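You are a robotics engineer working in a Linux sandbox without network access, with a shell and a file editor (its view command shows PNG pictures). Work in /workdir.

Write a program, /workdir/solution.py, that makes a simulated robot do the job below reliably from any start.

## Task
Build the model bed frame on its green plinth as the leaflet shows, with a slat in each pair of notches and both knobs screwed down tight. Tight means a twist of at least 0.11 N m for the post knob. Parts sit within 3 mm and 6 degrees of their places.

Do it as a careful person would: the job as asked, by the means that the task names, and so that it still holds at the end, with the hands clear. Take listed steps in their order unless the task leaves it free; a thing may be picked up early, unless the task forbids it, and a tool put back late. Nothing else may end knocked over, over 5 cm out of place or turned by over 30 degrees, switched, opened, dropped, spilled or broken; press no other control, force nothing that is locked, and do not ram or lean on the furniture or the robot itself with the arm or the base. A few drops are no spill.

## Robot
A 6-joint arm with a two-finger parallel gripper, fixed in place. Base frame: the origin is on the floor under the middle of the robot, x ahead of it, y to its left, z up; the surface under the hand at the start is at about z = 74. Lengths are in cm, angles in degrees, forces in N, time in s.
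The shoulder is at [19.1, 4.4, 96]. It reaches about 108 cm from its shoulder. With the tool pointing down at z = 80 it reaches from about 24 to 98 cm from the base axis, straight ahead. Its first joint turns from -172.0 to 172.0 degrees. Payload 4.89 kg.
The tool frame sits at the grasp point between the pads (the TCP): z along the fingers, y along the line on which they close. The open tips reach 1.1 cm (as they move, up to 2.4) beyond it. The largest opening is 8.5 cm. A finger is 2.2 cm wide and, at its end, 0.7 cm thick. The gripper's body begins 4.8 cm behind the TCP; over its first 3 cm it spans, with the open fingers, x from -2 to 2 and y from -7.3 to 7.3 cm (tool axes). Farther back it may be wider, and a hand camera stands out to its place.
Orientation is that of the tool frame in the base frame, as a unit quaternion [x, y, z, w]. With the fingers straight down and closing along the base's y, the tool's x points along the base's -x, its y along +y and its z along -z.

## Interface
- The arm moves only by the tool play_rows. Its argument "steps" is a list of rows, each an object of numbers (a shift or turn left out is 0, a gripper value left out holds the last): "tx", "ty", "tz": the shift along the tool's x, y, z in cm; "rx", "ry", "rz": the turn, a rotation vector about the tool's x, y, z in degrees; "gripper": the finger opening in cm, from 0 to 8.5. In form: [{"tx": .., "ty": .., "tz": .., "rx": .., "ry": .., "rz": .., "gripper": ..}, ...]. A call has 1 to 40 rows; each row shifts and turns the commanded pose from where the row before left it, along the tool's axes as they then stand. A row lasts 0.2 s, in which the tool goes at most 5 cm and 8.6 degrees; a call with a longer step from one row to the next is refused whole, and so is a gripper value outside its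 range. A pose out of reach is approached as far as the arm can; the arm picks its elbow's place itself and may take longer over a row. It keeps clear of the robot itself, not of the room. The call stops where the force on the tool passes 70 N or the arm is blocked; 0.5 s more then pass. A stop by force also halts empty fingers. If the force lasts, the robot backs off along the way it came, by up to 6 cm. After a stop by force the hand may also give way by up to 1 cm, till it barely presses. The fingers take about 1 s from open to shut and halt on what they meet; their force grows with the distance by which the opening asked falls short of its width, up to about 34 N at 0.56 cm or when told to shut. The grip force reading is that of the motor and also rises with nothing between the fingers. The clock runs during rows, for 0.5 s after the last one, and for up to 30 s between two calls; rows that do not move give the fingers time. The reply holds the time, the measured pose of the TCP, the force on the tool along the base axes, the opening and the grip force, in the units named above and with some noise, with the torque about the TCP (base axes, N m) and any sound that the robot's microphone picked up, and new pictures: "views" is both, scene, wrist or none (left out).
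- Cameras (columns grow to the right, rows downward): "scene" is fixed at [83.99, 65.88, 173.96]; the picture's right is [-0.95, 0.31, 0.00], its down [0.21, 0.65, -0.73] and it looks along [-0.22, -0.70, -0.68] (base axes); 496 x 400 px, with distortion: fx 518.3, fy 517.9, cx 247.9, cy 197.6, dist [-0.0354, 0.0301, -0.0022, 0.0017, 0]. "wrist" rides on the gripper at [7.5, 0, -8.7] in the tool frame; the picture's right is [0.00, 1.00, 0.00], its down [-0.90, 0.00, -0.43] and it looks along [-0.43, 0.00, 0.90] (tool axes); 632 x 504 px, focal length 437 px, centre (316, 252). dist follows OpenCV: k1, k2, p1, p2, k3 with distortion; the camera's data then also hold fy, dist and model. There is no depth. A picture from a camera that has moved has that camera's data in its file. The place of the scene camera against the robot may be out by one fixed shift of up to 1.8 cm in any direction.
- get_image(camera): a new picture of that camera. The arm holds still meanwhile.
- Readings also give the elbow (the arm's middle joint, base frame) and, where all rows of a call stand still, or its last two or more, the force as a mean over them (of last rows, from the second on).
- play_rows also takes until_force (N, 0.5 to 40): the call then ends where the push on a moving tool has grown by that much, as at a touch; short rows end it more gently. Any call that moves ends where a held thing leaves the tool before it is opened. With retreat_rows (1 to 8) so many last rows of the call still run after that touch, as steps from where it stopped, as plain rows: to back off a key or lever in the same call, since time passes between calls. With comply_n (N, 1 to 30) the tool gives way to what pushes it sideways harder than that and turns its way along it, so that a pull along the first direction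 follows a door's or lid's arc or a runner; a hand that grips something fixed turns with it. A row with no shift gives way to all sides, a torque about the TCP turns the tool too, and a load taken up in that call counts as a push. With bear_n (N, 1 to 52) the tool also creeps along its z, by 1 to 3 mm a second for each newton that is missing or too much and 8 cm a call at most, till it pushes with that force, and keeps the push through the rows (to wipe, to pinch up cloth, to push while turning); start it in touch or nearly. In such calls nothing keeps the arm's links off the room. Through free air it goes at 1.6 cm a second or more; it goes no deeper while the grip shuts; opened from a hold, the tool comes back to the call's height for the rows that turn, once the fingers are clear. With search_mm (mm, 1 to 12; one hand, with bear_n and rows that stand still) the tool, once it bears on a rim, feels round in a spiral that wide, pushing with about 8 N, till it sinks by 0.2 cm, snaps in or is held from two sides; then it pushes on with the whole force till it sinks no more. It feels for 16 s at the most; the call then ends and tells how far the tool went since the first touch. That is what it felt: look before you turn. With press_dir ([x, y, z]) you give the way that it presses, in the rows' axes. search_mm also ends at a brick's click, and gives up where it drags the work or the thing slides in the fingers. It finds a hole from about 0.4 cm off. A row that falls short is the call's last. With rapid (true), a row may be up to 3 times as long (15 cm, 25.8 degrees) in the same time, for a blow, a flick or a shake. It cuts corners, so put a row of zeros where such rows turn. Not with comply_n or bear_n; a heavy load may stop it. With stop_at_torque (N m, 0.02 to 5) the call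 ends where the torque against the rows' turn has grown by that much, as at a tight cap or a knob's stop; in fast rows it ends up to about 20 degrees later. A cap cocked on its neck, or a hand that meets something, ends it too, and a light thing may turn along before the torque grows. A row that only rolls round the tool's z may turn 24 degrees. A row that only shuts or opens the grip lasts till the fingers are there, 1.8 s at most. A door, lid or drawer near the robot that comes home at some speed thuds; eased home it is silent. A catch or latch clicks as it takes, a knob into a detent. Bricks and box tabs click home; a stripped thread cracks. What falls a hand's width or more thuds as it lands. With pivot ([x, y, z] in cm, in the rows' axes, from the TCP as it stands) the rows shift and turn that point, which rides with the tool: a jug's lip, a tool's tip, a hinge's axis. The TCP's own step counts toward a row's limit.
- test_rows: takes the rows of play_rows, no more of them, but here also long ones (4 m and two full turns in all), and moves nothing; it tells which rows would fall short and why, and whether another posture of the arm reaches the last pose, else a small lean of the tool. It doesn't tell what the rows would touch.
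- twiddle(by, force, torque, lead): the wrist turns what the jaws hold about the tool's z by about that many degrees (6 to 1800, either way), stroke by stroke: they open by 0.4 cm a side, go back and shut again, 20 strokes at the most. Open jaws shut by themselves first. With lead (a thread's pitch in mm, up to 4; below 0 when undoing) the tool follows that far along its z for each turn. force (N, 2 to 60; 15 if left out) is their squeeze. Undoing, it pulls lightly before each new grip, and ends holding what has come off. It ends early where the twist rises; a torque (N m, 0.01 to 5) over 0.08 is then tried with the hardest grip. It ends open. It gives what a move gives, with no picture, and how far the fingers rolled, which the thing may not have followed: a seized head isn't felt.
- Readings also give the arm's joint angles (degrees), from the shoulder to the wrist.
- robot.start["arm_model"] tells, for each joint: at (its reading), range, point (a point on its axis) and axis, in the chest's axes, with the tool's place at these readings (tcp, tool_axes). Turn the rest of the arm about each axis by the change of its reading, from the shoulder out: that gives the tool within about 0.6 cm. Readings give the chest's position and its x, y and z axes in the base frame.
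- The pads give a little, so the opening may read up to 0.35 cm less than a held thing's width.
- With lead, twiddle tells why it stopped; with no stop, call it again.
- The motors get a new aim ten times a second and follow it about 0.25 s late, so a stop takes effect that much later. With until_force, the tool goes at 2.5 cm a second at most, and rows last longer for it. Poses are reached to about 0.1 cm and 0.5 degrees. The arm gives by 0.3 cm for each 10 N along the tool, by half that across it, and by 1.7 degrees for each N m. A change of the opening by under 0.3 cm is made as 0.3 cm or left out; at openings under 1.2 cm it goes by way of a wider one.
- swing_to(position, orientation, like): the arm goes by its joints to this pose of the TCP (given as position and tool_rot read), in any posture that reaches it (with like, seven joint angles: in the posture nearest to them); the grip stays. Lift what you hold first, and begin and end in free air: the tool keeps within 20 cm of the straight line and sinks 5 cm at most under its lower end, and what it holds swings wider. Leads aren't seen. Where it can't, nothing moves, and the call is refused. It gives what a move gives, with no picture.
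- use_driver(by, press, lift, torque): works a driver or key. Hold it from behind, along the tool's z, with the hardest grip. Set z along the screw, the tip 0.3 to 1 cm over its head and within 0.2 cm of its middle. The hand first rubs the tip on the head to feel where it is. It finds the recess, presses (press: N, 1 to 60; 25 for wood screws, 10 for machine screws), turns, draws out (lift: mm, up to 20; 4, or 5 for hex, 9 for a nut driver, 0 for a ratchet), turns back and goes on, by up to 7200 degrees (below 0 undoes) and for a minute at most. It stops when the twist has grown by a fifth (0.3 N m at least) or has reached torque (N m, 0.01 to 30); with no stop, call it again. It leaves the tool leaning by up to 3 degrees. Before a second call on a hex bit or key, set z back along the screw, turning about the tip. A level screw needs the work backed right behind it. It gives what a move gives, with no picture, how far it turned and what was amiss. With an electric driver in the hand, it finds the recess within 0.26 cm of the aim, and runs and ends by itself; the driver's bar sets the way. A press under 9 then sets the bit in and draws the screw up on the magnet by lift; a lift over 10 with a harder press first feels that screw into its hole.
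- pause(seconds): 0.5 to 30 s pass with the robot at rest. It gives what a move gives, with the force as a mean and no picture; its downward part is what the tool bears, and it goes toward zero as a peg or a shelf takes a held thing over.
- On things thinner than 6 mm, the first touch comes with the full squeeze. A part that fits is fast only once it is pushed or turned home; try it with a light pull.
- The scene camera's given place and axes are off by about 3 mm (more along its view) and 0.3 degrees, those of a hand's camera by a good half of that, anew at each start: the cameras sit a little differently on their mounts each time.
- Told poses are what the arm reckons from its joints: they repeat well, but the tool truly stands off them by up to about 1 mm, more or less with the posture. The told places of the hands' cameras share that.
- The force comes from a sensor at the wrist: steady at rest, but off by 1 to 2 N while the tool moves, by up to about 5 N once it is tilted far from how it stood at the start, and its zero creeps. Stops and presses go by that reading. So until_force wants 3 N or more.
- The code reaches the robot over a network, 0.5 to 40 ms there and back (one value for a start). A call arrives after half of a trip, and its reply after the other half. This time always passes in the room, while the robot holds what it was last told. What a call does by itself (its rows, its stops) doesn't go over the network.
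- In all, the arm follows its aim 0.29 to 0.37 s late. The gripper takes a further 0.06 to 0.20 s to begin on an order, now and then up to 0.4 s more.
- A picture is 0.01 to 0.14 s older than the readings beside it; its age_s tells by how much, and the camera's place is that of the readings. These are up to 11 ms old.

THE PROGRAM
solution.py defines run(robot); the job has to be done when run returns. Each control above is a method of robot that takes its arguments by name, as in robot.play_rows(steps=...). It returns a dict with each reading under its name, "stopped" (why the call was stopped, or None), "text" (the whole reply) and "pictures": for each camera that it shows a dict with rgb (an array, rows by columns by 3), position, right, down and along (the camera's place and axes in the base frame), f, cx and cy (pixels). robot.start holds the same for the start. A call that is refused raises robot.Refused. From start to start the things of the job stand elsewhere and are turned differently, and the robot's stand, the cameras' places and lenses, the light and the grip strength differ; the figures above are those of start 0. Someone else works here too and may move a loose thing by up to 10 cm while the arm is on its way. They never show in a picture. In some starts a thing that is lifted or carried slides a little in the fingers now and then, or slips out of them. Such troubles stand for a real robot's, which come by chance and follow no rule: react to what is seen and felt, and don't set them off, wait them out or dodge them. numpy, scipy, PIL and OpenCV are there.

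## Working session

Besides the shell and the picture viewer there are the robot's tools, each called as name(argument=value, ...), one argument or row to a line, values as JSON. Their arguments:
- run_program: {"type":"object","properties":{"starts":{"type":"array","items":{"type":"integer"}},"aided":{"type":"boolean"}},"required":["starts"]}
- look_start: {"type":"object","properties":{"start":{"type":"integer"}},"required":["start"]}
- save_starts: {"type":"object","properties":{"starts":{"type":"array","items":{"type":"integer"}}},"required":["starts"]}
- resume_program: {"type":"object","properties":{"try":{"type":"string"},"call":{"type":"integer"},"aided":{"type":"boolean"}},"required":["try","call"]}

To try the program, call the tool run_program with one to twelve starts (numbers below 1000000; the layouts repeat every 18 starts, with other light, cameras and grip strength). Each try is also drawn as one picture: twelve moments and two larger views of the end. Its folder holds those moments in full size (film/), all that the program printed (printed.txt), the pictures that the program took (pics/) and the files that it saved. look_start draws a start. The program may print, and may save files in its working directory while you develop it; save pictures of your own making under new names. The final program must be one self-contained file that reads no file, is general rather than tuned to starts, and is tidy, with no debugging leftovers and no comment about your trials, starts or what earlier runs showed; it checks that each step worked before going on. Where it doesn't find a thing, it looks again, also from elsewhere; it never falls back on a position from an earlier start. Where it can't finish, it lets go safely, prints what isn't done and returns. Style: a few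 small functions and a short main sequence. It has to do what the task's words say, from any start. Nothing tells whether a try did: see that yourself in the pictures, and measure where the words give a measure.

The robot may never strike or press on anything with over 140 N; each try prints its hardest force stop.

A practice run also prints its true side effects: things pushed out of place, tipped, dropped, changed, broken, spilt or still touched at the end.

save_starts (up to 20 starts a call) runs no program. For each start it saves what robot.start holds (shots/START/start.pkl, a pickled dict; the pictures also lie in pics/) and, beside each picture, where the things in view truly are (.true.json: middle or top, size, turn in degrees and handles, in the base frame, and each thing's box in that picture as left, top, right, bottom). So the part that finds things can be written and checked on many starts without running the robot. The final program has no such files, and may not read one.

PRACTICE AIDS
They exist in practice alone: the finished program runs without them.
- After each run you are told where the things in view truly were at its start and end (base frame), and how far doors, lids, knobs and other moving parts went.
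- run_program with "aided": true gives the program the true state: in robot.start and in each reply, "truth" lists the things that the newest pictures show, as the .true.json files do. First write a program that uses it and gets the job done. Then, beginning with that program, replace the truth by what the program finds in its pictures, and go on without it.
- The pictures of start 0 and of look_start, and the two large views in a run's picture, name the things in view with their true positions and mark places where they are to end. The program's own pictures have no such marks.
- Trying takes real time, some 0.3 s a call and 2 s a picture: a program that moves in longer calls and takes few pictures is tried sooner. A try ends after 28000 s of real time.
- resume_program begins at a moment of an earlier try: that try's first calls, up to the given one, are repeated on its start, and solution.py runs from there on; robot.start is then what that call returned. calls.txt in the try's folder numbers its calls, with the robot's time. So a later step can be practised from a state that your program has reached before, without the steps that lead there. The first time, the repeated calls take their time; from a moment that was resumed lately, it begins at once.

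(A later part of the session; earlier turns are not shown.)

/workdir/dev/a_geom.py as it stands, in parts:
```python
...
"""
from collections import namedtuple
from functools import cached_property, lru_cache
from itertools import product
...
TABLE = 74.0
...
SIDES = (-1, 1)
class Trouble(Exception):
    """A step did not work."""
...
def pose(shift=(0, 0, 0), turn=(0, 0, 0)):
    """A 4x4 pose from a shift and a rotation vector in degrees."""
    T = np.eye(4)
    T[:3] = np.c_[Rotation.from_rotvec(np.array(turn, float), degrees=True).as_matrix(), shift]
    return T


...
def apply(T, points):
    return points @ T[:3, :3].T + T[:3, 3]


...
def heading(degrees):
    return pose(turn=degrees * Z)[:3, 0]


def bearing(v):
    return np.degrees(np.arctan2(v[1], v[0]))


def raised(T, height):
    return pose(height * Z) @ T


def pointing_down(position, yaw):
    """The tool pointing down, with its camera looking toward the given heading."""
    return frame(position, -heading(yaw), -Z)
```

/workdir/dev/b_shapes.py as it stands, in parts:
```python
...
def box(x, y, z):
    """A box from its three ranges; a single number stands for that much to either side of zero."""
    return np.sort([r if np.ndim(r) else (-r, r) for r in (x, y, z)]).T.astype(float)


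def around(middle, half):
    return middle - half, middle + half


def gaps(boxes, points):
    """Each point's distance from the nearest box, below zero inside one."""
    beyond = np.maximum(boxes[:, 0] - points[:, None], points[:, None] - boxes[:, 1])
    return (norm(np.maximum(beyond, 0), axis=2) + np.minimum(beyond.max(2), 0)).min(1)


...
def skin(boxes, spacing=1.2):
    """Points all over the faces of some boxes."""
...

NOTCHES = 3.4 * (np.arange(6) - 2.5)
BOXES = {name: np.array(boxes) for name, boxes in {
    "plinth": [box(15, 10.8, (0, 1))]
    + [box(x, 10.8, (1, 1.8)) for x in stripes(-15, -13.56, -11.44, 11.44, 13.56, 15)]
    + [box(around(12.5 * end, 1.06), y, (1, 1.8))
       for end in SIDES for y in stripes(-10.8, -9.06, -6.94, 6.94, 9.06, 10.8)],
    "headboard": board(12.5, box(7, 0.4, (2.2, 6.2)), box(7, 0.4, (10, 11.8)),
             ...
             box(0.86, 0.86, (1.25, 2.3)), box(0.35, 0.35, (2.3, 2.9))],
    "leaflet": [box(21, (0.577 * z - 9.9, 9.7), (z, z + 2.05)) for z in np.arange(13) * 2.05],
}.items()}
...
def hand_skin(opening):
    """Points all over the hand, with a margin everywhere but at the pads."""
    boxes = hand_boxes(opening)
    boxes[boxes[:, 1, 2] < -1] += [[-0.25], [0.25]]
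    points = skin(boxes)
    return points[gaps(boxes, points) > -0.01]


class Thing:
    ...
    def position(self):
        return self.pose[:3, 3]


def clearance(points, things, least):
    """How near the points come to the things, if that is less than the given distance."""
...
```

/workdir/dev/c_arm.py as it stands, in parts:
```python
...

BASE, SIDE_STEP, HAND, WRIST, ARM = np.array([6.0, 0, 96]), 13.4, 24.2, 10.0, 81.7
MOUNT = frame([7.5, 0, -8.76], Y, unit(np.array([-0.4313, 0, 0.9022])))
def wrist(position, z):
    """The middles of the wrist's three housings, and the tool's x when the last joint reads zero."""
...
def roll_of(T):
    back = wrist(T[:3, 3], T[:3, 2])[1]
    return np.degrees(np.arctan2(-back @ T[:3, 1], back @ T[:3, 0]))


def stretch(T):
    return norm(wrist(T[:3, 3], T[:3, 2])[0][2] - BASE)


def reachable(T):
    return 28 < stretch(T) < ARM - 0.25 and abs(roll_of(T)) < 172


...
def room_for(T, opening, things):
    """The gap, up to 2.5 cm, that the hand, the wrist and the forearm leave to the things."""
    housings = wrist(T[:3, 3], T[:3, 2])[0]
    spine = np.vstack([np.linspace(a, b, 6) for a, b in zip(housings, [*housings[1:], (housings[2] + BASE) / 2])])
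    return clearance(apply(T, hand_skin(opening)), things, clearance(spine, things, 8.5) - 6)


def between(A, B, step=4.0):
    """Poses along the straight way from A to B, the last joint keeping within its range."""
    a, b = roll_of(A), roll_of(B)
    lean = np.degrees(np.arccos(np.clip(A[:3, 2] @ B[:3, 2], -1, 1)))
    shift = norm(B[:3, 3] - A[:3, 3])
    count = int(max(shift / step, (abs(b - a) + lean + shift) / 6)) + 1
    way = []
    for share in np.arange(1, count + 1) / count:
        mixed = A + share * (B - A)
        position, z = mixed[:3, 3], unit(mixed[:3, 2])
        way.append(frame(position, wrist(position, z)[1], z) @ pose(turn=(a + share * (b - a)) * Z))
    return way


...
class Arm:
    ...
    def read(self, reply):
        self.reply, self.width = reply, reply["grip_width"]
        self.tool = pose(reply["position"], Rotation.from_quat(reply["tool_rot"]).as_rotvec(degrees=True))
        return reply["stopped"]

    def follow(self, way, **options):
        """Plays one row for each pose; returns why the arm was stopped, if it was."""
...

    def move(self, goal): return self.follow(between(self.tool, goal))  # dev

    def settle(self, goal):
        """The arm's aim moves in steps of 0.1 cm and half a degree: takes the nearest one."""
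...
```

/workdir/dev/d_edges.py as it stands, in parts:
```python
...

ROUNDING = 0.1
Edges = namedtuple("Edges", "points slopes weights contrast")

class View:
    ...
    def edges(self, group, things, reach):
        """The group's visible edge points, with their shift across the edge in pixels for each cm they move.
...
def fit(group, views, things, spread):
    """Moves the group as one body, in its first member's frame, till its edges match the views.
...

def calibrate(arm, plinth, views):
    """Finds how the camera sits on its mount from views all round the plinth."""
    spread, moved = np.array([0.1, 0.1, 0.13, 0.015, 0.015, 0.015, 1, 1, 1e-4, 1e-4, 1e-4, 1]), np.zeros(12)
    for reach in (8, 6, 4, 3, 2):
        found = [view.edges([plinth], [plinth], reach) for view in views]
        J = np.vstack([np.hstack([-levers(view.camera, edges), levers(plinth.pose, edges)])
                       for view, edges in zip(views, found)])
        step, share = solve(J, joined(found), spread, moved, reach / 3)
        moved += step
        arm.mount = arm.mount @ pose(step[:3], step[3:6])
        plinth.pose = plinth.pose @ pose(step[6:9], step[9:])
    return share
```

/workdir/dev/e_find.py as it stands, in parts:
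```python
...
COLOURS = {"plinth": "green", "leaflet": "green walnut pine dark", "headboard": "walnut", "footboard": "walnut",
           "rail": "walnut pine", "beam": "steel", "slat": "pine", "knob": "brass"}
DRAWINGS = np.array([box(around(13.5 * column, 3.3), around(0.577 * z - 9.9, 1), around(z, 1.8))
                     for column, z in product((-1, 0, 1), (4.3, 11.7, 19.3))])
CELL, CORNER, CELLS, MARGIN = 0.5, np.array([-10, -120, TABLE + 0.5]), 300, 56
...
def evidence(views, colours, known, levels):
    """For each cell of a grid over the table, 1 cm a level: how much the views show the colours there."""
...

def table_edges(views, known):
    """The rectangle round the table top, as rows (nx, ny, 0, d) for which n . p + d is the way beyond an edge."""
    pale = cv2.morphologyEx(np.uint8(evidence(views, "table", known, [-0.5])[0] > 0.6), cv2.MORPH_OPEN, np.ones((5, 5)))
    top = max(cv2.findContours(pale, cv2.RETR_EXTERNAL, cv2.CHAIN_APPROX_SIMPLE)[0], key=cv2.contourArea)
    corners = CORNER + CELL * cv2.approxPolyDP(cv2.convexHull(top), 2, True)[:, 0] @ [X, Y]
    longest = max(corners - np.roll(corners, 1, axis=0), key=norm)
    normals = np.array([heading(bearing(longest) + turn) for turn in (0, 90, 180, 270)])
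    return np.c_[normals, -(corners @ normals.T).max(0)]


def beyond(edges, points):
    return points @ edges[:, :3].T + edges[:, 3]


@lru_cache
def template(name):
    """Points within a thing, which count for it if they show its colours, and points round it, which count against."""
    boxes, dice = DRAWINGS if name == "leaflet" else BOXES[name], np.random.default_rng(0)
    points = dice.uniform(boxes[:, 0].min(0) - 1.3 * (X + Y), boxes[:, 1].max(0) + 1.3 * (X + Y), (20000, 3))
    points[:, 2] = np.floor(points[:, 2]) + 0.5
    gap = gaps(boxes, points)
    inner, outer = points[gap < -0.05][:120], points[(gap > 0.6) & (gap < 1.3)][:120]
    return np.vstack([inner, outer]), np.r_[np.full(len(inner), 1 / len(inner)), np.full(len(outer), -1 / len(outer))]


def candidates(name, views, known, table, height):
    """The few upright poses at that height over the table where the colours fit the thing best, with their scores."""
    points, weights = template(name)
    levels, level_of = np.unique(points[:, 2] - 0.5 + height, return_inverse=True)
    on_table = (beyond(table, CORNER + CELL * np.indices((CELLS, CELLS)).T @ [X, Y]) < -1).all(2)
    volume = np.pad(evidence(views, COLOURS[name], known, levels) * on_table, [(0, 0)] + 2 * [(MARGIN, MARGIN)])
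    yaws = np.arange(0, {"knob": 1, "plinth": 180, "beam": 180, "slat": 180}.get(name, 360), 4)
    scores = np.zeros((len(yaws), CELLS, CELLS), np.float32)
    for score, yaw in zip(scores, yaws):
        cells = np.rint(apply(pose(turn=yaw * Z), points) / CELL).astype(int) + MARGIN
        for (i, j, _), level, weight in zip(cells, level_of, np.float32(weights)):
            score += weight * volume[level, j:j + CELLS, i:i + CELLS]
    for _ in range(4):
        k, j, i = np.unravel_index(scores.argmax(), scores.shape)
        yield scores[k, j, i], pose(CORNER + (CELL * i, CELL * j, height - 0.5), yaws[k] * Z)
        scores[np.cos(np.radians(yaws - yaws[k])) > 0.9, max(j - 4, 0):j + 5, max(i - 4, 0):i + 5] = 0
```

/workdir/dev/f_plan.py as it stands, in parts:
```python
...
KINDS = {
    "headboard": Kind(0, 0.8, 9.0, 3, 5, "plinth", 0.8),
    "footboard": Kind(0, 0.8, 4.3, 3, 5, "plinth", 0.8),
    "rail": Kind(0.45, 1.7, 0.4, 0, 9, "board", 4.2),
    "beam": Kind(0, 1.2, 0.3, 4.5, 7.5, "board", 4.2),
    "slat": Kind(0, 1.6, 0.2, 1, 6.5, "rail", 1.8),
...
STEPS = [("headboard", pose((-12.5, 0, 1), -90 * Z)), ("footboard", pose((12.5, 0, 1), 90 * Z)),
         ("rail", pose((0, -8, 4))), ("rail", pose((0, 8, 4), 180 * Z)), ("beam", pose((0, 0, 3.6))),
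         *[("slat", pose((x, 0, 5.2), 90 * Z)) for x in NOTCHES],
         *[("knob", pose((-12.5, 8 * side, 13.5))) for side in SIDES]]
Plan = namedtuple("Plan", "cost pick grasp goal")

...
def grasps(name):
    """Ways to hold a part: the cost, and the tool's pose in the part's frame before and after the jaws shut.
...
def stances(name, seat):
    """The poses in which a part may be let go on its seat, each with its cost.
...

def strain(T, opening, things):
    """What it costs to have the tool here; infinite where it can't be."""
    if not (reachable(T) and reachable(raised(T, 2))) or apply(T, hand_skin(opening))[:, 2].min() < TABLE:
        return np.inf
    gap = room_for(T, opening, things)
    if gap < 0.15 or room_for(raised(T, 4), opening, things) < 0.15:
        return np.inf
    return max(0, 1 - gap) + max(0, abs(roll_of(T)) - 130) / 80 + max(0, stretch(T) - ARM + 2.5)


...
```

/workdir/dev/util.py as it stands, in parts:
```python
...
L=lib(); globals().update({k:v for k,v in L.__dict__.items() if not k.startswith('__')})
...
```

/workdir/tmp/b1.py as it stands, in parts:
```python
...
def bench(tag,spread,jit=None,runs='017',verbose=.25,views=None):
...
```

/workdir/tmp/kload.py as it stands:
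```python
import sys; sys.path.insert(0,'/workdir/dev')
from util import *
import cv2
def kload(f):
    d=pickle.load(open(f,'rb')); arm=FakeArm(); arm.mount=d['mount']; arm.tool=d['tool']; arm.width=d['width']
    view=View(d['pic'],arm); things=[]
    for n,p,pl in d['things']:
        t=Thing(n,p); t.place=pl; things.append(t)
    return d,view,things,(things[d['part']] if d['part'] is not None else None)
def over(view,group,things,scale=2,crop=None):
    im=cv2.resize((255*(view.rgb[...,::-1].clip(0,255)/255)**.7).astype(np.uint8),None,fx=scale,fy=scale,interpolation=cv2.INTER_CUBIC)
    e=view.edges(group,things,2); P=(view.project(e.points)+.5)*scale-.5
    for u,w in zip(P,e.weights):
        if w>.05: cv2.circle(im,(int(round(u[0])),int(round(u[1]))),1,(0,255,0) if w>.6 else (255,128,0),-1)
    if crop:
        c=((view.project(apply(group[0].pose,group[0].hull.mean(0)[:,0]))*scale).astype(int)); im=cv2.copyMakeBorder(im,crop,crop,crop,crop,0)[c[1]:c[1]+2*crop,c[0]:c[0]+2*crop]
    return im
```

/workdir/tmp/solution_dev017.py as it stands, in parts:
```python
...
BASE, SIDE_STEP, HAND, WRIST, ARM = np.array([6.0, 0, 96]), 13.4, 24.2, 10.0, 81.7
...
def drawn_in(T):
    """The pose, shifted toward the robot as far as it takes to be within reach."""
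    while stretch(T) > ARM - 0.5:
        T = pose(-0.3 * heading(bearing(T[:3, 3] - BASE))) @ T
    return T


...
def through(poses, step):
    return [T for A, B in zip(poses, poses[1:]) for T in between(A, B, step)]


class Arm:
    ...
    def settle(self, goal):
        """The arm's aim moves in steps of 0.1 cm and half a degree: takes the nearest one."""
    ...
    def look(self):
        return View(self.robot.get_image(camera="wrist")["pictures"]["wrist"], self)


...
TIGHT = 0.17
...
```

View /workdir/tmp/m.png

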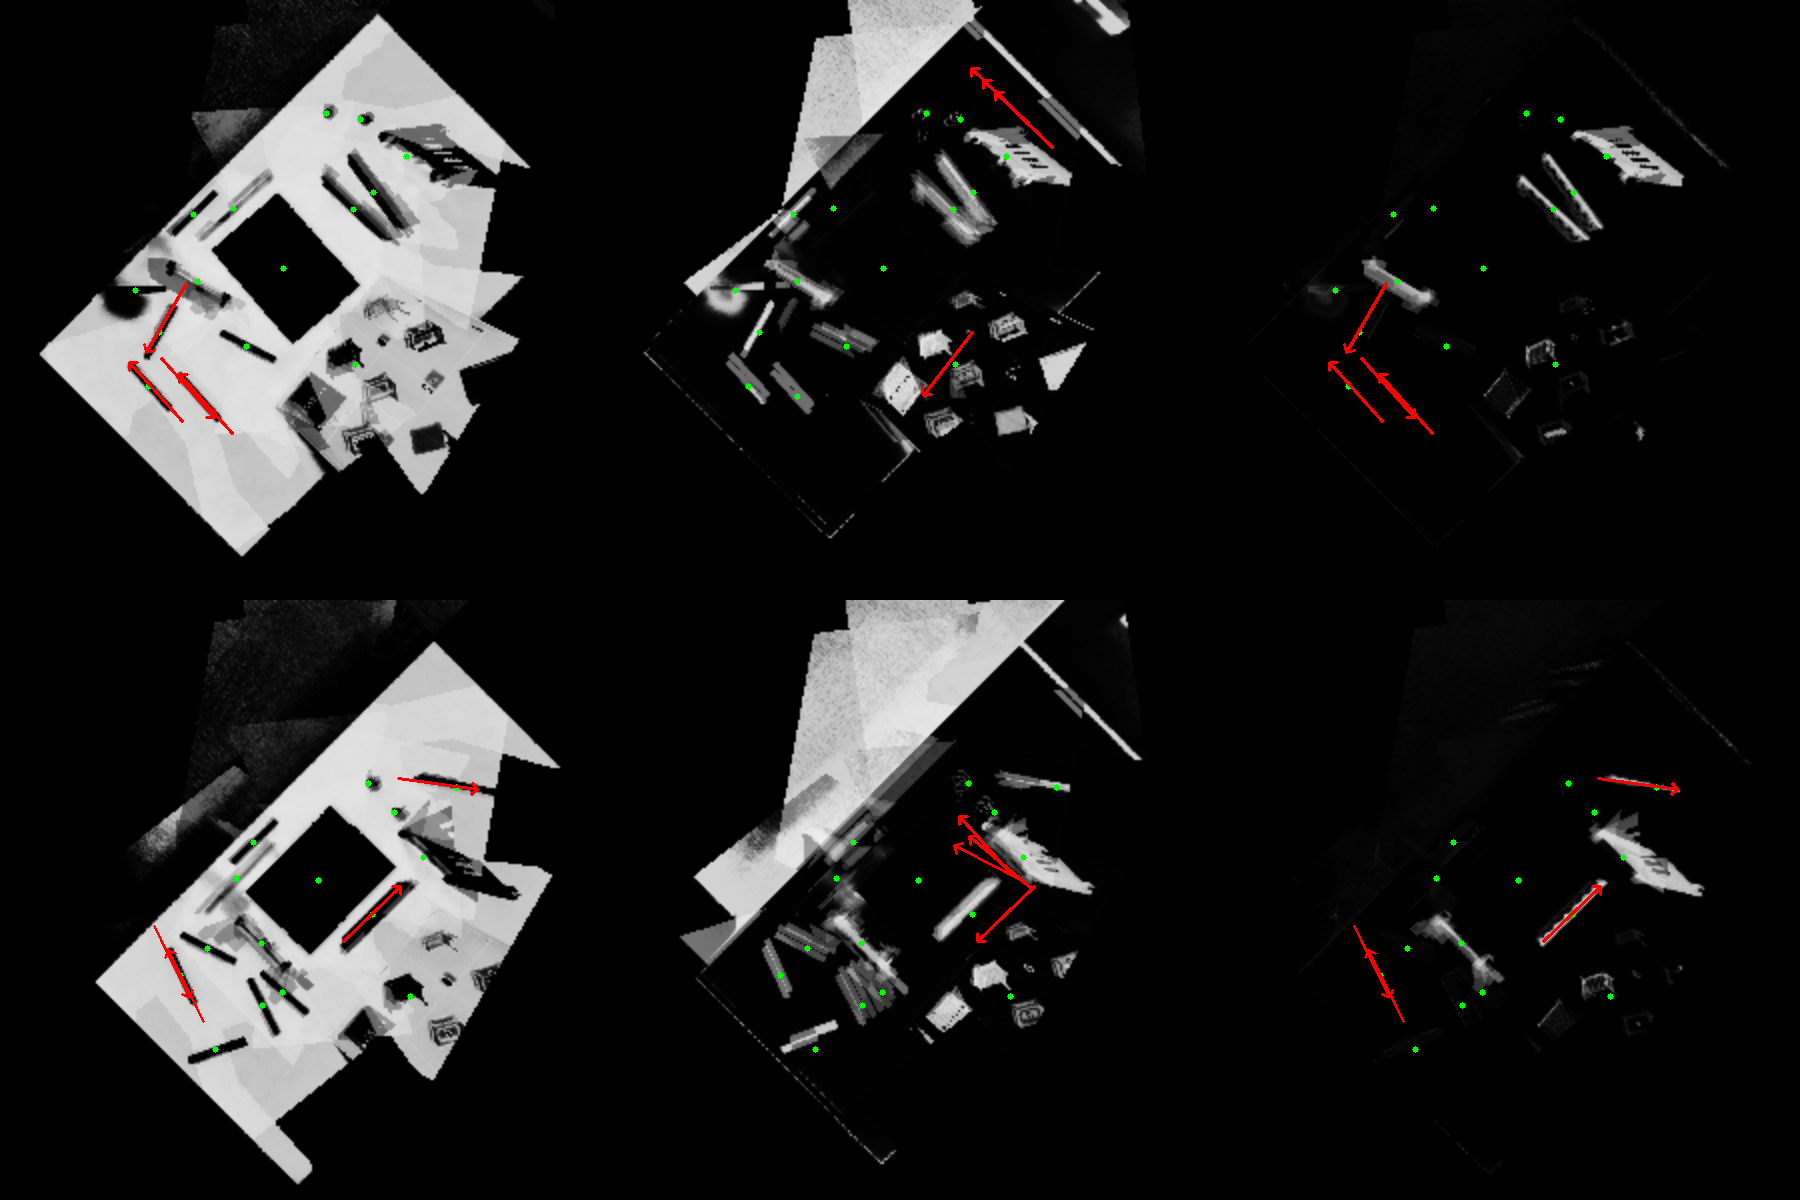

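```bash
cd /workdir; python - <<'E'
s=open('dev/e_find.py').read()
a=s.index('def table_edges')
s=s[:a]+'''def table_edges(views, known):
    """The rectangle round the table top, as rows (n, d) for which n . p + d is how far p lies beyond an edge."""
    pale = np.uint8(evidence(views, "table", known, [-0.5])[0] > 0.6)
    patches = cv2.findContours(cv2.morphologyEx(pale, cv2.MORPH_OPEN, np.ones((5, 5))), cv2.RETR_EXTERNAL, 1)[0]
    patches = [patch for patch in patches if cv2.contourArea(patch) > 600]
    if not patches:
        raise Trouble("the table isn't in sight")
    corners = CORNER + CELL * cv2.approxPolyDP(cv2.convexHull(np.vstack(patches)), 2, True)[:, 0] @ [X, Y]
    longest = max(corners - np.roll(corners, 1, axis=0), key=norm)
    normals = np.array([heading(bearing(longest) + turn) for turn in (0, 90, 180, 270)])
    return np.c_[normals, -(corners @ normals.T).max(0)]


def beyond(edges, points):
    return points @ edges[:, :3].T + edges[:, 3]


@lru_cache
def template(name):
    """Points within a thing, which count for it if they show its colours, and points round it, which count against."""
    boxes = {"leaflet": DRAWINGS, "rail": BOXES["rail"][:1]}.get(name, BOXES[name])
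    low, high = boxes[:, 0].min(0) - 1.3 * (X + Y), boxes[:, 1].max(0) + 1.3 * (X + Y)
    points = np.random.default_rng(0).uniform(low, high, (20000, 3))
    points[:, 2] = np.floor(points[:, 2]) + 0.5
    if name == "leaflet":
        points[:, 1] = sheet(points[:, 2])
    gap = gaps(boxes, points)
    inner, outer = points[gap < -0.05][:120], points[(gap > 0.6) & (gap < 1.3)][:120]
    return np.vstack([inner, outer]), np.r_[np.full(len(inner), 1 / len(inner)), np.full(len(outer), -1 / len(outer))]


def candidates(name, views, known, height):
    """The few upright poses at that height over the table where the colours fit the thing best, with their scores."""
    points, weights = template(name)
    levels, level_of = np.unique(points[:, 2] - 0.5 + height, return_inverse=True)
    on_table = (beyond(table_edges(views, []), CORNER + CELL * np.indices((CELLS, CELLS)).T @ [X, Y]) < -1).all(2)
    volume = np.pad(evidence(views, COLOURS[name], known, levels) * on_table, [(0, 0)] + 2 * [(MARGIN, MARGIN)])
    yaws = np.arange(0, {"knob": 1, "plinth": 180, "beam": 180, "slat": 180}.get(name, 360), 4)
    scores = np.zeros((len(yaws), CELLS, CELLS), np.float32)
    for score, yaw in zip(scores, yaws):
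        cells = np.rint(apply(pose(turn=yaw * Z), points) / CELL).astype(int) + MARGIN
        for (i, j, _), level, weight in zip(cells, level_of, np.float32(weights)):
            score += weight * volume[level, j:j + CELLS, i:i + CELLS]
    for _ in range(4):
        k, j, i = np.unravel_index(scores.argmax(), scores.shape)
        yield scores[k, j, i], pose(CORNER + (CELL * i, CELL * j, height - 0.5), yaws[k] * Z)
        scores[np.cos(np.radians(yaws - yaws[k])) > 0.9, max(j - 4, 0):j + 5, max(i - 4, 0):i + 5] = 0


def find(name, views, known, heights=(0,)):
    """The thing of that name which the views show best besides the known ones, or None."""
    for height in heights:
        found = []
        for score, where in candidates(name, views, known, height):
            thing, spread = Thing(name, where), ASKEW if height else ROUGHLY
            share = 1 if name == "leaflet" else fit([thing], views, known + [thing], spread)
            if score > 0.2 and share > 0.6:
                found.append((score + share, thing))
        if found:
            return max(found, key=lambda pair: pair[0])[1]
    return None


'''
s=s.replace('''DRAWINGS = np.array([box(around(13.5 * column, 3.3), around(0.577 * z - 9.9, 1), around(z, 1.8))
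                     for column, z in product((-1, 0, 1), (4.3, 11.7, 19.3))])''','''DRAWINGS = np.array([box(around(x, 3.6), 10, around(z, 2.2)) for x, z in product((-13.5, 0, 13.5), (4.3, 11.7, 19.3))])''')
s=s.replace('"rail": "walnut pine"','"rail": "walnut"').replace('cv2.RETR_EXTERNAL, 1)[0]','cv2.RETR_EXTERNAL,\n                               cv2.CHAIN_APPROX_SIMPLE)[0]')
open('dev/e_find.py','w').write(s)
s=open('dev/b_shapes.py').read()
s=s.replace('''NOTCHES =''','''def sheet(z):
    """How far back the leaflet's leaning sheet is at that height."""
    return 0.577 * z - 9.9


NOTCHES =''').replace('(0.577 * z - 9.9, 9.7)','(sheet(z), 9.7)')
open('dev/b_shapes.py','w').write(s)
s=open('dev/d_edges.py').read()
s=s.replace('STIFF /','4 /').replace('STIFF=4\n','\n').replace('PEN*','').replace('PEN=1\n','\n')
s=s.replace('''ROUNDING = 0.1
''','''ROUNDING = 0.09
# How far a thing may be from where it is thought to be: along and about its x, y and z.
ROUGHLY, ASKEW = (0.8, 0.8, 0, 0, 0, 4), (0.8, 0.8, 1, 8, 8, 4)
AS_GRIPPED, SLID = (0.3, 0.1, 0, 0, 0, 0.5), (1.5, 0.15, 1.5, 0, 8, 1)
WHOLE_BED, SEATED = (0.4, 0.4, 0.15, 0.2, 0.2, 1.5), (0.12, 0.12, 0, 0, 0, 0.5)
''')
s=s.replace('''def calibrate(''','''def fit_either(part, views, things, near, far, doubt):
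    """Fits the part near its pose, or farther off where that matches better by more than the doubt."""
    before = part.pose
    share, close = fit([part], views, things, near), part.pose
    part.pose = before
    if (better := fit([part], views, things, far)) > share + doubt:
        return better
    part.pose = close
    return share


def calibrate(''')
open('dev/d_edges.py','w').write(s)
s=open('dev/c_arm.py').read()
s=s.replace('''    a, b = roll_of(A), roll_of(B)''','''    a, b = roll_of(A), np.clip(roll_of(B), -173, 173)''')
s=s.replace('''    def move(self, goal): return self.follow(between(self.tool, goal))  # dev

''','')
s=s.replace('''def between(''','''def overhang(T, points, walls):
    """How far the wrist, or some points that ride with the tool, go beyond each of the walls."""
    housings = wrist(T[:3, 3], T[:3, 2])[0]
    return np.vstack([beyond(walls, housings) + HOUSING, beyond(walls, apply(T, points))]).max(0).clip(0)


def between(''').replace('things, 8.5) - 6)','things, HOUSING + 2.5) - HOUSING)')
s=s.replace('BASE, SIDE_STEP, HAND, WRIST, ARM = np.array([6.0, 0, 96]), 13.4, 24.2, 10.0, 81.7','BASE, SIDE_STEP, HAND, WRIST, HOUSING, ARM = np.array([6.0, 0, 96]), 13.4, 24.2, 10.0, 6.0, 81.7')
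open('dev/c_arm.py','w').write(s)
s=open('dev/f_plan.py').read()
a=s.index('def strain')
s=s[:a]+'''def strain(bench, part, T, opening):
    """What it costs to have the tool here at work on the part; infinite where it can't be."""
    others, hand = bench.besides(part), hand_skin(opening)
    if not (reachable(T) and reachable(raised(T, 2))) or apply(T, hand)[:, 2].min() < TABLE:
        return np.inf
    gap = room_for(T, opening, others)
    if gap < 0.15 or room_for(raised(T, 4), opening, others) < 0.15 or overhang(T, hand, bench.walls).any():
        return np.inf
    return max(0, 1 - gap) + max(0, abs(roll_of(T)) - 130) / 80 + max(0, stretch(T) - ARM + 2.5)


def plan(bench, part, goals):
    """The cheapest way to take the part where it is and bring it to one of its goals, or None."""
    width, best, limit = KINDS[part.name].width, None, np.inf
    for cost, pick, grasp in sorted(grasps(part.name), key=lambda way: way[0]):
        if cost < limit:
            cost += strain(bench, part, part.pose @ pick, width + 1.2)
        for extra, goal in goals:
            if cost + extra < limit:
                total = cost + extra + strain(bench, part, goal @ grasp, width + 0.5)
                if total < limit:
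                    best, limit = Plan(pick, grasp, goal), total
    return best


def free_spots(bench, part):
    """Poses on the table, well within reach, where the part would have room all round; each with its cost."""
    spots = []
    for radius, azimuth, turn in product(range(55, 86, 6), range(-90, 30, 5), (0, 90, 180, 270)):
        spot = pose(radius * heading(azimuth) + TABLE * Z, (azimuth + turn) * Z)
        points = apply(spot, skin(part.boxes, 2))
        if beyond(bench.table, points).max() < -5 and (gap := clearance(points, bench.besides(part), 7)) > 2.5:
            spots.append((7 - gap + norm(spot[:3, 3] - part.position) / 15, spot))
    return sorted(spots, key=lambda spot: spot[0])[:24]


'''
s=s.replace('"cost pick grasp goal"','"pick grasp goal"')
open('dev/f_plan.py','w').write(s)
E
cat dev/f_plan.py | head -20
```

```text
# ------------------------------------------------------------------ planning

# Where a part is gripped: its middle and width across the jaws, the height of the finger tips, the best
# and the widest offset toward the camera's end; then what carries it, and how deep it is let down there.
Kind = namedtuple("Kind", "middle width tips offset span carrier depth")
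KINDS = {
    "headboard": Kind(0, 0.8, 9.0, 3, 5, "plinth", 0.8),
    "footboard": Kind(0, 0.8, 4.3, 3, 5, "plinth", 0.8),
    "rail": Kind(0.45, 1.7, 0.4, 0, 9, "board", 4.2),
    "beam": Kind(0, 1.2, 0.3, 4.5, 7.5, "board", 4.2),
    "slat": Kind(0, 1.6, 0.2, 1, 6.5, "rail", 1.8),
    "knob": Kind(0, 2.5, 0.9, 0, 0, "headboard", 1.1),
}
STEPS = [("headboard", pose((-12.5, 0, 1), -90 * Z)), ("footboard", pose((12.5, 0, 1), 90 * Z)),
         ("rail", pose((0, -8, 4))), ("rail", pose((0, 8, 4), 180 * Z)), ("beam", pose((0, 0, 3.6))),
         *[("slat", pose((x, 0, 5.2), 90 * Z)) for x in NOTCHES],
         *[("knob", pose((-12.5, 8 * side, 13.5))) for side in SIDES]]
Plan = namedtuple("Plan", "pick grasp goal")
```

```bash
cd /workdir; python - <<'E'
s=open('dev/f_plan.py').read()
s=s.replace('"headboard", 1.1)','"headboard", 0.5)').replace('pose((-12.5, 8 * side, 13.5))','pose((-12.5, 8 * side, 13.5 + THREAD))')
s=s.replace('STEPS = [','THREAD, TIGHT = 0.6, 0.17\nSTEPS = [')
open('dev/f_plan.py','w').write(s)
E
cat > dev/g_hand.py <<'E'
# ------------------------------------------------------------------ the work bench

class Bench:
    """The arm, and what it knows of the things round it. The plinth comes first in the bed."""

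    def __init__(self, robot):
        self.arm, self.bed, self.loose, self.fixed = Arm(robot), [], [], []
        self.held, self.grip = None, np.eye(4)
        self.table = self.walls = np.zeros((0, 4))

    @property
    def things(self):
        return self.bed + self.loose + self.fixed

    def besides(self, part):
        return [thing for thing in self.things if thing is not part]

    def hold(self, part):
        self.held, self.grip = part, inv(self.arm.tool) @ part.pose

    def carry(self, way, **options):
        """Moves the arm and the part that it holds; returns whether they touched something."""
        stopped, part = self.arm.follow(way, **options), self.held
        if part:
            part.pose = self.arm.tool @ self.grip
            if self.arm.width < KINDS[part.name].width - 0.5 or "left the tool" in (stopped or ""):
                self.held = None
                raise Trouble(f"the {part.name} slipped out")
        if stopped and not options:
            raise Trouble(f"the arm was stopped: {stopped}")
        return bool(stopped)

    def move(self, *goals, step=2.5, **options):
        return self.carry(through([self.arm.tool, *goals], step), **options)

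    def load(self):
        return apply(self.grip, skin(self.held.boxes)) if self.held else np.zeros((1, 3))

    def within_bounds(self, T):
        """The pose, shifted off the walls and into reach."""
        points = np.vstack([hand_skin(round(self.arm.width, 1)), self.load()])
        return drawn_in(pose(-overhang(T, points, self.walls) @ self.walls[:, :3]) @ T)

    def lift_for(self, T):
        """By how much a pose has to be raised for the hand and its load to pass over everything."""
        others, opening, load = self.besides(self.held), round(self.arm.width, 1), self.load()
        for lift in range(45):
            above = self.within_bounds(raised(T, lift))
            if clearance(apply(above, load), others, room_for(above, opening, others)) > (1.2 if self.held else 2):
                return lift
        raise Trouble("there is no clear way")

    def travel(self, goal):
        """Goes to the goal over what is in the way; a load is carried no higher than it takes."""
        level = (min if self.held else max)(self.arm.tool[2, 3], goal[2, 3])
        start, end = (raised(T, level - T[2, 3]) for T in (self.arm.tool, goal))
        line = [start] + between(start, end, 2.5)
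        lifts, count = np.array([self.lift_for(T) for T in line]), np.arange(len(line))
        lifts = (lifts - 1.5 * (abs(count - count[:, None]) - 2).clip(0)).max(1)
        way = [self.within_bounds(raised(T, lift)) for T, lift in zip(line, lifts)]
        self.move(way[0], *way, way[-1], goal, step=3)

    def look_from(self, T):
        self.travel(self.within_bounds(raised(T, self.lift_for(T))))
        return self.arm.look()

    def seat(self, name, place):
        """Where a part belongs, as the things that carry its two ends really stand."""
        ends = []
        for end in SIDES:
            point = apply(place, end * X * BOXES[name][:, 1, 0].max())
            carrier = min((thing for thing in self.bed if KINDS[name].carrier in thing.name),
                          key=lambda thing: norm(thing.place[:3, 3] - point))
            ends.append(apply(carrier.pose @ inv(carrier.place), point))
        return pose(np.mean(ends, 0), bearing(ends[1] - ends[0]) * Z)

    def watch_bed(self, views):
        if fit(self.bed, views, self.things, WHOLE_BED) < 0.45:
            raise Trouble("the bed isn't where it was")


# ------------------------------------------------------------------ looking round

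def find_plinth(bench):
    """Looks for the plinth from high over the table. A bed that has been moved follows it."""
    arm, views = bench.arm, []
    high = np.r_[arm.tool[:2, 3], TABLE + 42]
    for turns in ((60, 0, -60), (-120, 120, 170)):
        views += [bench.look_from(pointing_down(high, bearing(high) + turn)) for turn in turns]
        if plinth := find("plinth", views, []):
            bench.bed = bench.bed or [plinth]
            was = inv(bench.bed[0].pose)
            change = max((plinth.pose @ pose(turn=yaw * Z) @ was for yaw in (0, 180)), key=np.trace)
            for thing in bench.bed:
                thing.pose = change @ thing.pose
            return
    raise Trouble("the plinth isn't in sight")


def map_table(bench, turn):
    """Looks round from over the plinth, for the camera's mount, the leaflet, the table's edges and the walls."""
    arm, plinth = bench.arm, bench.bed[0]
    ahead = bearing(plinth.position) + turn
    views = [bench.look_from(pointing_down(plinth.position + 42 * Z, ahead + yaw) @ pose(turn=-18 * Y))
             for yaw in (-80, 0, 80)]
    close = [bench.look_from(pointing_down(plinth.position + height * Z, ahead + yaw))
             for yaw, height in ((125, 24), (35, 20), (-55, 24), (-145, 20))]
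    if len(bench.bed) == 1 and calibrate(arm, plinth, close) < 0.8:
        raise Trouble("the plinth isn't where it was")
    bench.watch_bed(close)
    bench.fixed = [find("leaflet", views + close, bench.bed)]
    if None in bench.fixed:
        bench.fixed = []
        raise Trouble("the leaflet isn't in sight")
    bench.table = table_edges(views + close, bench.fixed)
    bench.walls = bench.table[beyond(bench.table, BASE) < 0] - (0, 0, 0, 1)
    return views + close


def find_parts(bench, views, turn):
    """Looks along the table, and brings the list of loose parts up to date; returns whether all are there."""
    front = max(bench.table, key=lambda edge: beyond(edge[None], BASE)[0])
    middle = bench.bed[0].position - front[:3] * (beyond(front[None], bench.bed[0].position) + 12) + 38 * Z
    for along in (-36, -14, 14, 36):
        views.append(bench.look_from(pointing_down(middle + along * np.cross(front[:3], Z), bearing(-front) + turn)))
    bench.loose = [part for part in bench.loose if fit([part], views, bench.things, ROUGHLY) > 0.7]
    for name, count in Counter(name for name, _ in STEPS).items():
        for _ in range(count - sum(thing.name == name for thing in bench.things)):
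            if part := find(name, views, bench.things, (0, 1.8, 6.1, 7)[:len(bench.bed) + 1]):
                bench.loose.append(part)
    return len(bench.bed + bench.loose) > len(STEPS)


def survey(bench):
    """Finds everything afresh; where a part is missing, it looks again from other sides."""
    bench.arm.grip(8.5)
    find_plinth(bench)
    views = map_table(bench, 0)
    for turn in (0, 50, -50):
        if find_parts(bench, views, turn):
            return


# ------------------------------------------------------------------ handling

def take(bench, part, goals):
    """Looks at the part from close by, grips it for the way to one of its goals and lifts it a little."""
    arm, width = bench.arm, KINDS[part.name].width
    arm.grip(width + 1.2)
    view = bench.look_from(raised(part.pose @ plan(bench, part, goals).pick, 11))
    if fit([part], [view], bench.things, ROUGHLY) < 0.5 or not (way := plan(bench, part, goals)):
        raise Trouble(f"the {part.name} isn't where it was")
    pick = part.pose @ way.pick
    bench.travel(raised(pick, 4))
    if bench.move(pick, step=0.5, until_force=5):
        raise Trouble(f"the fingers met something at the {part.name}")
    slack = (inv(pick) @ arm.tool)[:3, 3] * (1, 0, 1)
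    arm.grip(0)
    if abs(arm.width - width + 0.1) > 0.35:
        raise Trouble(f"the {part.name} isn't in the fingers")
    part.pose = arm.tool @ inv(way.grasp @ pose(slack))
    bench.hold(part)
    bench.move(raised(arm.tool, 1.5), step=1)
    return way


def line_up(bench, place, stance, attempt):
    """Carries the part over its seat and lines it up by sight; returns the height that it has to reach."""
    arm, part = bench.arm, bench.held
    kind, aside = KINDS[part.name], bench.bed[0].pose[:3, :3] @ ((0.8, 0, 0), (1.2, 0.6, 0.6), (0.5, -0.6, 1))[attempt]
    bench.travel(pose(aside + (kind.depth + 1.5) * Z) @ bench.seat(part.name, place) @ stance @ inv(bench.grip))
    view = arm.look()
    if fit_either(part, [view], bench.things, AS_GRIPPED, SLID, 0.03 if attempt else 0.12) < 0.4:
        raise Trouble(f"the {part.name} has shifted in the fingers")
    bench.hold(part)
    bench.watch_bed([view])
    goal = bench.seat(part.name, place) @ stance
    if strain(bench, part, goal @ inv(bench.grip), kind.width + 0.3) == np.inf:
        raise Trouble(f"the {part.name} can't be put in as it is held")
    gate = raised(goal, kind.depth + 0.5) @ inv(bench.grip)
    bench.move(gate, step=1)
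    arm.settle(gate)
    return goal[2, 3]


def let_down(bench, height):
    """Lowers the part till it bears, and on a rim feels round for the opening; returns whether it went in."""
    arm, part = bench.arm, bench.held
    bench.move(raised(arm.tool, height - 0.4 - (arm.tool @ bench.grip)[2, 3]), step=0.2, until_force=7)
    for radius in (0.12, 0.22):
        if part.position[2] > height + 0.25:
            circle = [pose(radius * heading(a)) @ arm.tool for a in range(0, 361, 45)] + [arm.tool] * 3
            bench.carry(circle, bear_n=5, press_dir=list(-arm.tool[2, :3]))
    return part.position[2] < height + 0.25


def let_go(bench):
    """Opens the fingers a little and draws them off upward."""
    arm = bench.arm
    arm.grip(min(arm.width + 0.6, 8.5))
    bench.held = None
    bench.move(drawn_in(raised(arm.tool, 2)), drawn_in(raised(arm.tool, 7)), step=2)


def set_down(bench, spot):
    part = bench.held
    bench.travel(raised(spot, 1.5) @ inv(bench.grip))
    bench.move(raised(spot, -1) @ inv(bench.grip), step=0.15, until_force=3)
    let_go(bench)
    part.pose = pose([*part.position[:2], TABLE], bearing(part.pose[:3, 0]) * Z)


def confirm(bench, part, place):
    """Checks from two sides that the part sits in its place, and notes how each part of the bed stands."""
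    part.pose = bench.seat(part.name, place)
    views = [bench.look_from(pointing_down(part.position + 13 * Z, bearing(side * part.pose[:3, 1]))) for side in SIDES]
    bench.watch_bed(views)
    for thing in bench.bed:
        fit([thing], views, bench.things, SEATED)
    seat = part.pose = bench.seat(part.name, place)
    share, corners = fit_either(part, views, bench.things, SEATED, ASKEW, 0.1), skin(part.boxes, 30)
    if share < 0.45 or abs(apply(part.pose, corners) - apply(seat, corners))[:, 2].max() > 0.3:
        raise Trouble(f"the {part.name} doesn't sit in its place")


def choose(bench, name, goals):
    """The nearest loose part of that name which can go straight to a goal; else one is first brought nearer."""
    parts = sorted((part for part in bench.loose if part.name == name), key=lambda part: norm(part.position))
    for part in parts:
        if plan(bench, part, goals):
            return part
    for part in parts:
        if plan(bench, part, spots := free_spots(bench, part)):
            way = take(bench, part, spots)
            set_down(bench, way.goal)
            if plan(bench, part, goals):
                return part
    raise Trouble(f"no {name} is in sight that can be put in")


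def put_in(bench, name, place):
    seat = bench.seat(name, place)
    part = choose(bench, name, stances(name, seat))
    stance = inv(seat) @ take(bench, part, stances(name, seat)).goal
    if not any(let_down(bench, line_up(bench, place, stance, attempt)) for attempt in range(3)):
        raise Trouble(f"the {name} doesn't go in")
    let_go(bench)
    confirm(bench, part, place)
    part.place = place
    bench.loose.remove(part)
    bench.bed.append(part)


def tighten(bench, knob):
    """Turns the knob down its thread till the twist holds at the set torque."""
    arm = bench.arm
    arm.grip(3.6)
    bench.watch_bed([bench.look_from(pointing_down(knob.position + 12 * Z, bearing(knob.position)))])
    grip = pointing_down(bench.seat("knob", knob.place)[:3, 3] + 3.3 * Z, bearing(knob.position))
    bench.move(raised(grip, 3))
    arm.settle(raised(grip, 3))
    if bench.move(raised(arm.tool, -3), step=0.4, until_force=5):
        raise Trouble("the fingers met something at the knob")
    for _ in range(6):
        stopped = arm.read(arm.robot.twiddle(by=1200, force=15, torque=TIGHT, lead=1))
        if "torque asked for" in (stopped or "") and arm.reply["fingers rolled"] < 15:
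            break
    else:
        raise Trouble("the knob doesn't get tight")
    let_go(bench)
    confirm(bench, knob, raised(knob.place, -THREAD))
    knob.place = raised(knob.place, -THREAD)


def free_hand(bench):
    """Sets down what the hand holds, and lifts the hand clear."""
    part = bench.held
    for _, spot in free_spots(bench, part) if part else ():
        if strain(bench, part, spot @ inv(bench.grip), KINDS[part.name].width + 0.5) < np.inf:
            return set_down(bench, spot)
    if part:
        bench.move(raised(bench.arm.tool, TABLE - 1 - part.position[2]), step=0.3, until_force=3)
    let_go(bench)


E
cat > dev/h_main.py <<'E'
# ------------------------------------------------------------------ the job

def face_bed(bench):
    """Makes the plinth's end that is nearer to the robot the head."""
    plinth = bench.bed[0]
    if plinth.pose[:3, 0] @ (plinth.position - BASE) < 0:
        plinth.pose = plinth.pose @ pose(turn=180 * Z)


def tasks(bench):
    """The leaflet's steps in their order, each with its name."""
    yield "find the head end", partial(face_bed, bench)
    for name, place in STEPS:
        yield f"put in a {name}", partial(put_in, bench, name, place)
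        if name == "knob":
            yield "tighten a knob", lambda: tighten(bench, bench.bed[-1])


def run(robot):
    bench = Bench(robot)
    todo = list(tasks(bench))
    for _ in range(12):
        try:
            if bench.bed:
                free_hand(bench)
            survey(bench)
            while todo:
                todo[0][1]()
                todo.pop(0)
            break
        except (Trouble, robot.Refused) as trouble:
            print(f"Trouble: {trouble}.")
    with suppress(Trouble, robot.Refused):
        free_hand(bench)
    print(f"Not done: {', '.join(name for name, _ in todo)}." if todo else "The bed is built.")
E
sed -i 's/^from collections import namedtuple/from collections import Counter, namedtuple\nfrom contextlib import suppress/; s/^from functools import cached_property, lru_cache/from functools import cached_property, lru_cache, partial/; /ConvexHull/d' dev/a_geom.py
cat > tmp/t2.py <<'E'
from kload import *
def mkbench(i):
    arm,views,tr=load(i); b=L.Bench.__new__(L.Bench); b.arm=arm; b.held=None
    pl=[t for t in tr if t.name=='plinth'][0]; b.bed=[pl]; b.fixed=[t for t in tr if t.name=='leaflet']; b.loose=[t for t in tr if t.name in KINDS]
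    b.table=table_edges(views,b.fixed); b.walls=b.table[beyond(b.table,BASE)<0]-(0,0,0,1); face_bed(b); return b
if __name__=='__main__':
  for i in map(int,sys.argv[1:]):
    b=mkbench(i); out=[]; t0=time.time()
    for name,place in STEPS:
        goals=stances(name,b.seat(name,place)); parts=sorted((p for p in b.loose if p.name==name),key=lambda p:norm(p.position)); tag=''
        part=next((p for p in parts if plan(b,p,goals)),None)
        if not part:
            part=parts[0]; w=plan(b,part,free_spots(b,part)); tag='N'
            if w: part.pose=w.goal
        w=plan(b,part,goals)
        if w:
            ang=lambda T:np.degrees(np.arccos(-T[2,2]))
            out.append('%s%s %.0f/%.0f'%(name[0],tag,ang(part.pose@w.pick),ang(w.goal@w.grasp)))
        else: out.append(name+' FAIL')
        part.pose=b.seat(name,place); part.place=place; b.loose.remove(part); b.bed.append(part)
        if name=='knob': out.append('ok' if reachable(pointing_down(part.position+7*Z,bearing(part.position))) else 'FAR')
    print(i,'%.0fs'%(time.time()-t0),' '.join(out),(-b.walls[:,3]).round(0))
E
cd tmp; OMP_NUM_THREADS=1 python t2.py 0 1 2 3 4 5 6 7 8 > o1.txt 2>&1 & OMP_NUM_THREADS=1 python t2.py 9 10 11 12 13 14 15 16 17 > o2.txt 2>&1; wait; cat o1.txt o2.txt
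```

```text
/workdir/tmp/t2.py:17: RuntimeWarning: invalid value encountered in arccos
  ang=lambda T:np.degrees(np.arccos(-T[2,2]))
0 13s h 0/0 f 0/0 r 0/0 r 0/0 b 7/0 s 0/18 s 0/0 s 0/0 s 0/0 s 0/0 s 0/0 k 0/0 ok k 0/0 ok [ 43. 114.  79.]
1 15s h 0/0 f 0/0 r 0/0 r 0/nan b 0/0 s 0/18 s 0/0 s 0/0 s 0/0 s 0/0 s 0/0 k 0/0 ok k 0/0 ok [ 38. 114.  84.]
2 16s h 18/18 f 0/0 r 0/0 r 0/0 b 0/0 s 6/19 s 0/0 s 0/0 s 0/0 s 0/0 s 12/12 k 0/0 ok k 0/0 ok [ 43. 129.  79.]
3 11s h 0/0 f 0/0 r 0/0 r 0/0 b 0/0 s 0/18 s 12/12 s 0/0 s nan/0 s nan/0 s 0/0 k 0/0 ok k 0/0 ok [ 38. 120.  84.]
4 13s h 6/6 f 0/0 r 6/6 r 0/0 b 0/0 s 0/18 s 0/0 s 0/0 s 0/0 s 0/0 s 0/0 k nan/0 ok k 0/0 ok [ 38. 114.  84.]
5 12s h 6/6 f 0/0 r 0/nan r 0/0 b 0/nan s 0/18 s 0/0 s 0/0 s 0/0 s 6/6 s 31/30 k 0/0 ok k 0/0 ok [ 48. 128.  74.]
6 15s h 24/24 f 0/0 r 0/0 r 0/0 b 0/0 s 0/18 s 0/0 s 0/0 s nan/0 s 0/0 s 12/12 k 0/0 ok k 0/0 ok [ 43. 119.  79.]
7 14s h nan/0 f 0/0 r 0/0 r 0/0 b 0/0 s 0/18 s 0/0 s 0/0 s 0/0 s 0/0 s 12/12 k 0/0 ok k nan/0 ok [ 38. 124.  84.]
8 14s h 0/0 f 0/0 r 0/0 r 6/6 b 0/0 s 0/18 s nan/0 s 0/0 s 0/0 s 0/0 s 0/0 k 0/0 ok k 0/0 ok [ 33. 114.  89.]
/workdir/tmp/t2.py:17: RuntimeWarning: invalid value encountered in arccos
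  ang=lambda T:np.degrees(np.arccos(-T[2,2]))
9 12s h 0/0 f 0/nan r 0/0 r 14/0 b 0/0 s 0/18 s 0/0 s 0/0 s 0/nan s 0/0 s 24/24 k 0/0 ok k 0/0 ok [ 33. 119.  89.]
10 13s h 0/0 f 0/0 r 0/0 r 18/18 b 0/0 s 0/18 s 0/0 s nan/0 s 0/0 s 0/0 s 0/0 k 0/0 ok k 24/24 ok [ 28. 114.  94.]
11 11s h 0/0 f 0/0 r 0/0 r 0/0 b 0/0 s 0/18 s 0/0 s 0/0 s 0/0 s 0/0 s 0/0 k 0/0 ok k 0/0 ok [ 43. 114.  79.]
12 11s h 0/0 f 0/0 r 0/0 r 0/0 b 0/0 s 0/18 s 0/0 s 0/0 s nan/0 s 0/0 s 0/0 k 0/0 ok k 18/18 ok [ 43. 124.  79.]
13 12s h 0/0 f 0/0 r 0/0 r 14/0 b 0/0 s 0/18 s 0/0 s 0/0 s 0/0 s 0/0 s 0/0 k 0/0 ok k 30/30 ok [ 33. 119.  89.]
14 11s h 0/0 f 0/0 r 0/0 r 0/nan b 0/0 s 0/18 s 0/0 s 0/0 s 0/0 s 0/0 s 0/0 k 0/0 ok k 0/nan ok [ 43. 124.  79.]
15 15s h 0/0 f nan/0 r 0/0 r 0/0 b 0/0 s 0/18 s 0/0 s 0/0 s 0/0 s 0/0 s 0/0 k 0/0 ok k 0/0 ok [ 38. 124.  84.]
16 10s h 36/36 f 0/0 r 0/0 r 6/6 b 0/0 s 0/18 s 0/0 s 0/0 s 0/0 s 0/0 s 0/0 k 0/0 ok k nan/0 ok [ 33. 123.  89.]
17 11s h 12/12 f 0/0 r 0/0 r 24/24 b 0/0 s 0/18 s 0/0 s 0/0 s 0/0 s 0/0 s 6/6 k 0/0 ok k nan/0 ok [ 38. 128.  84.]
```

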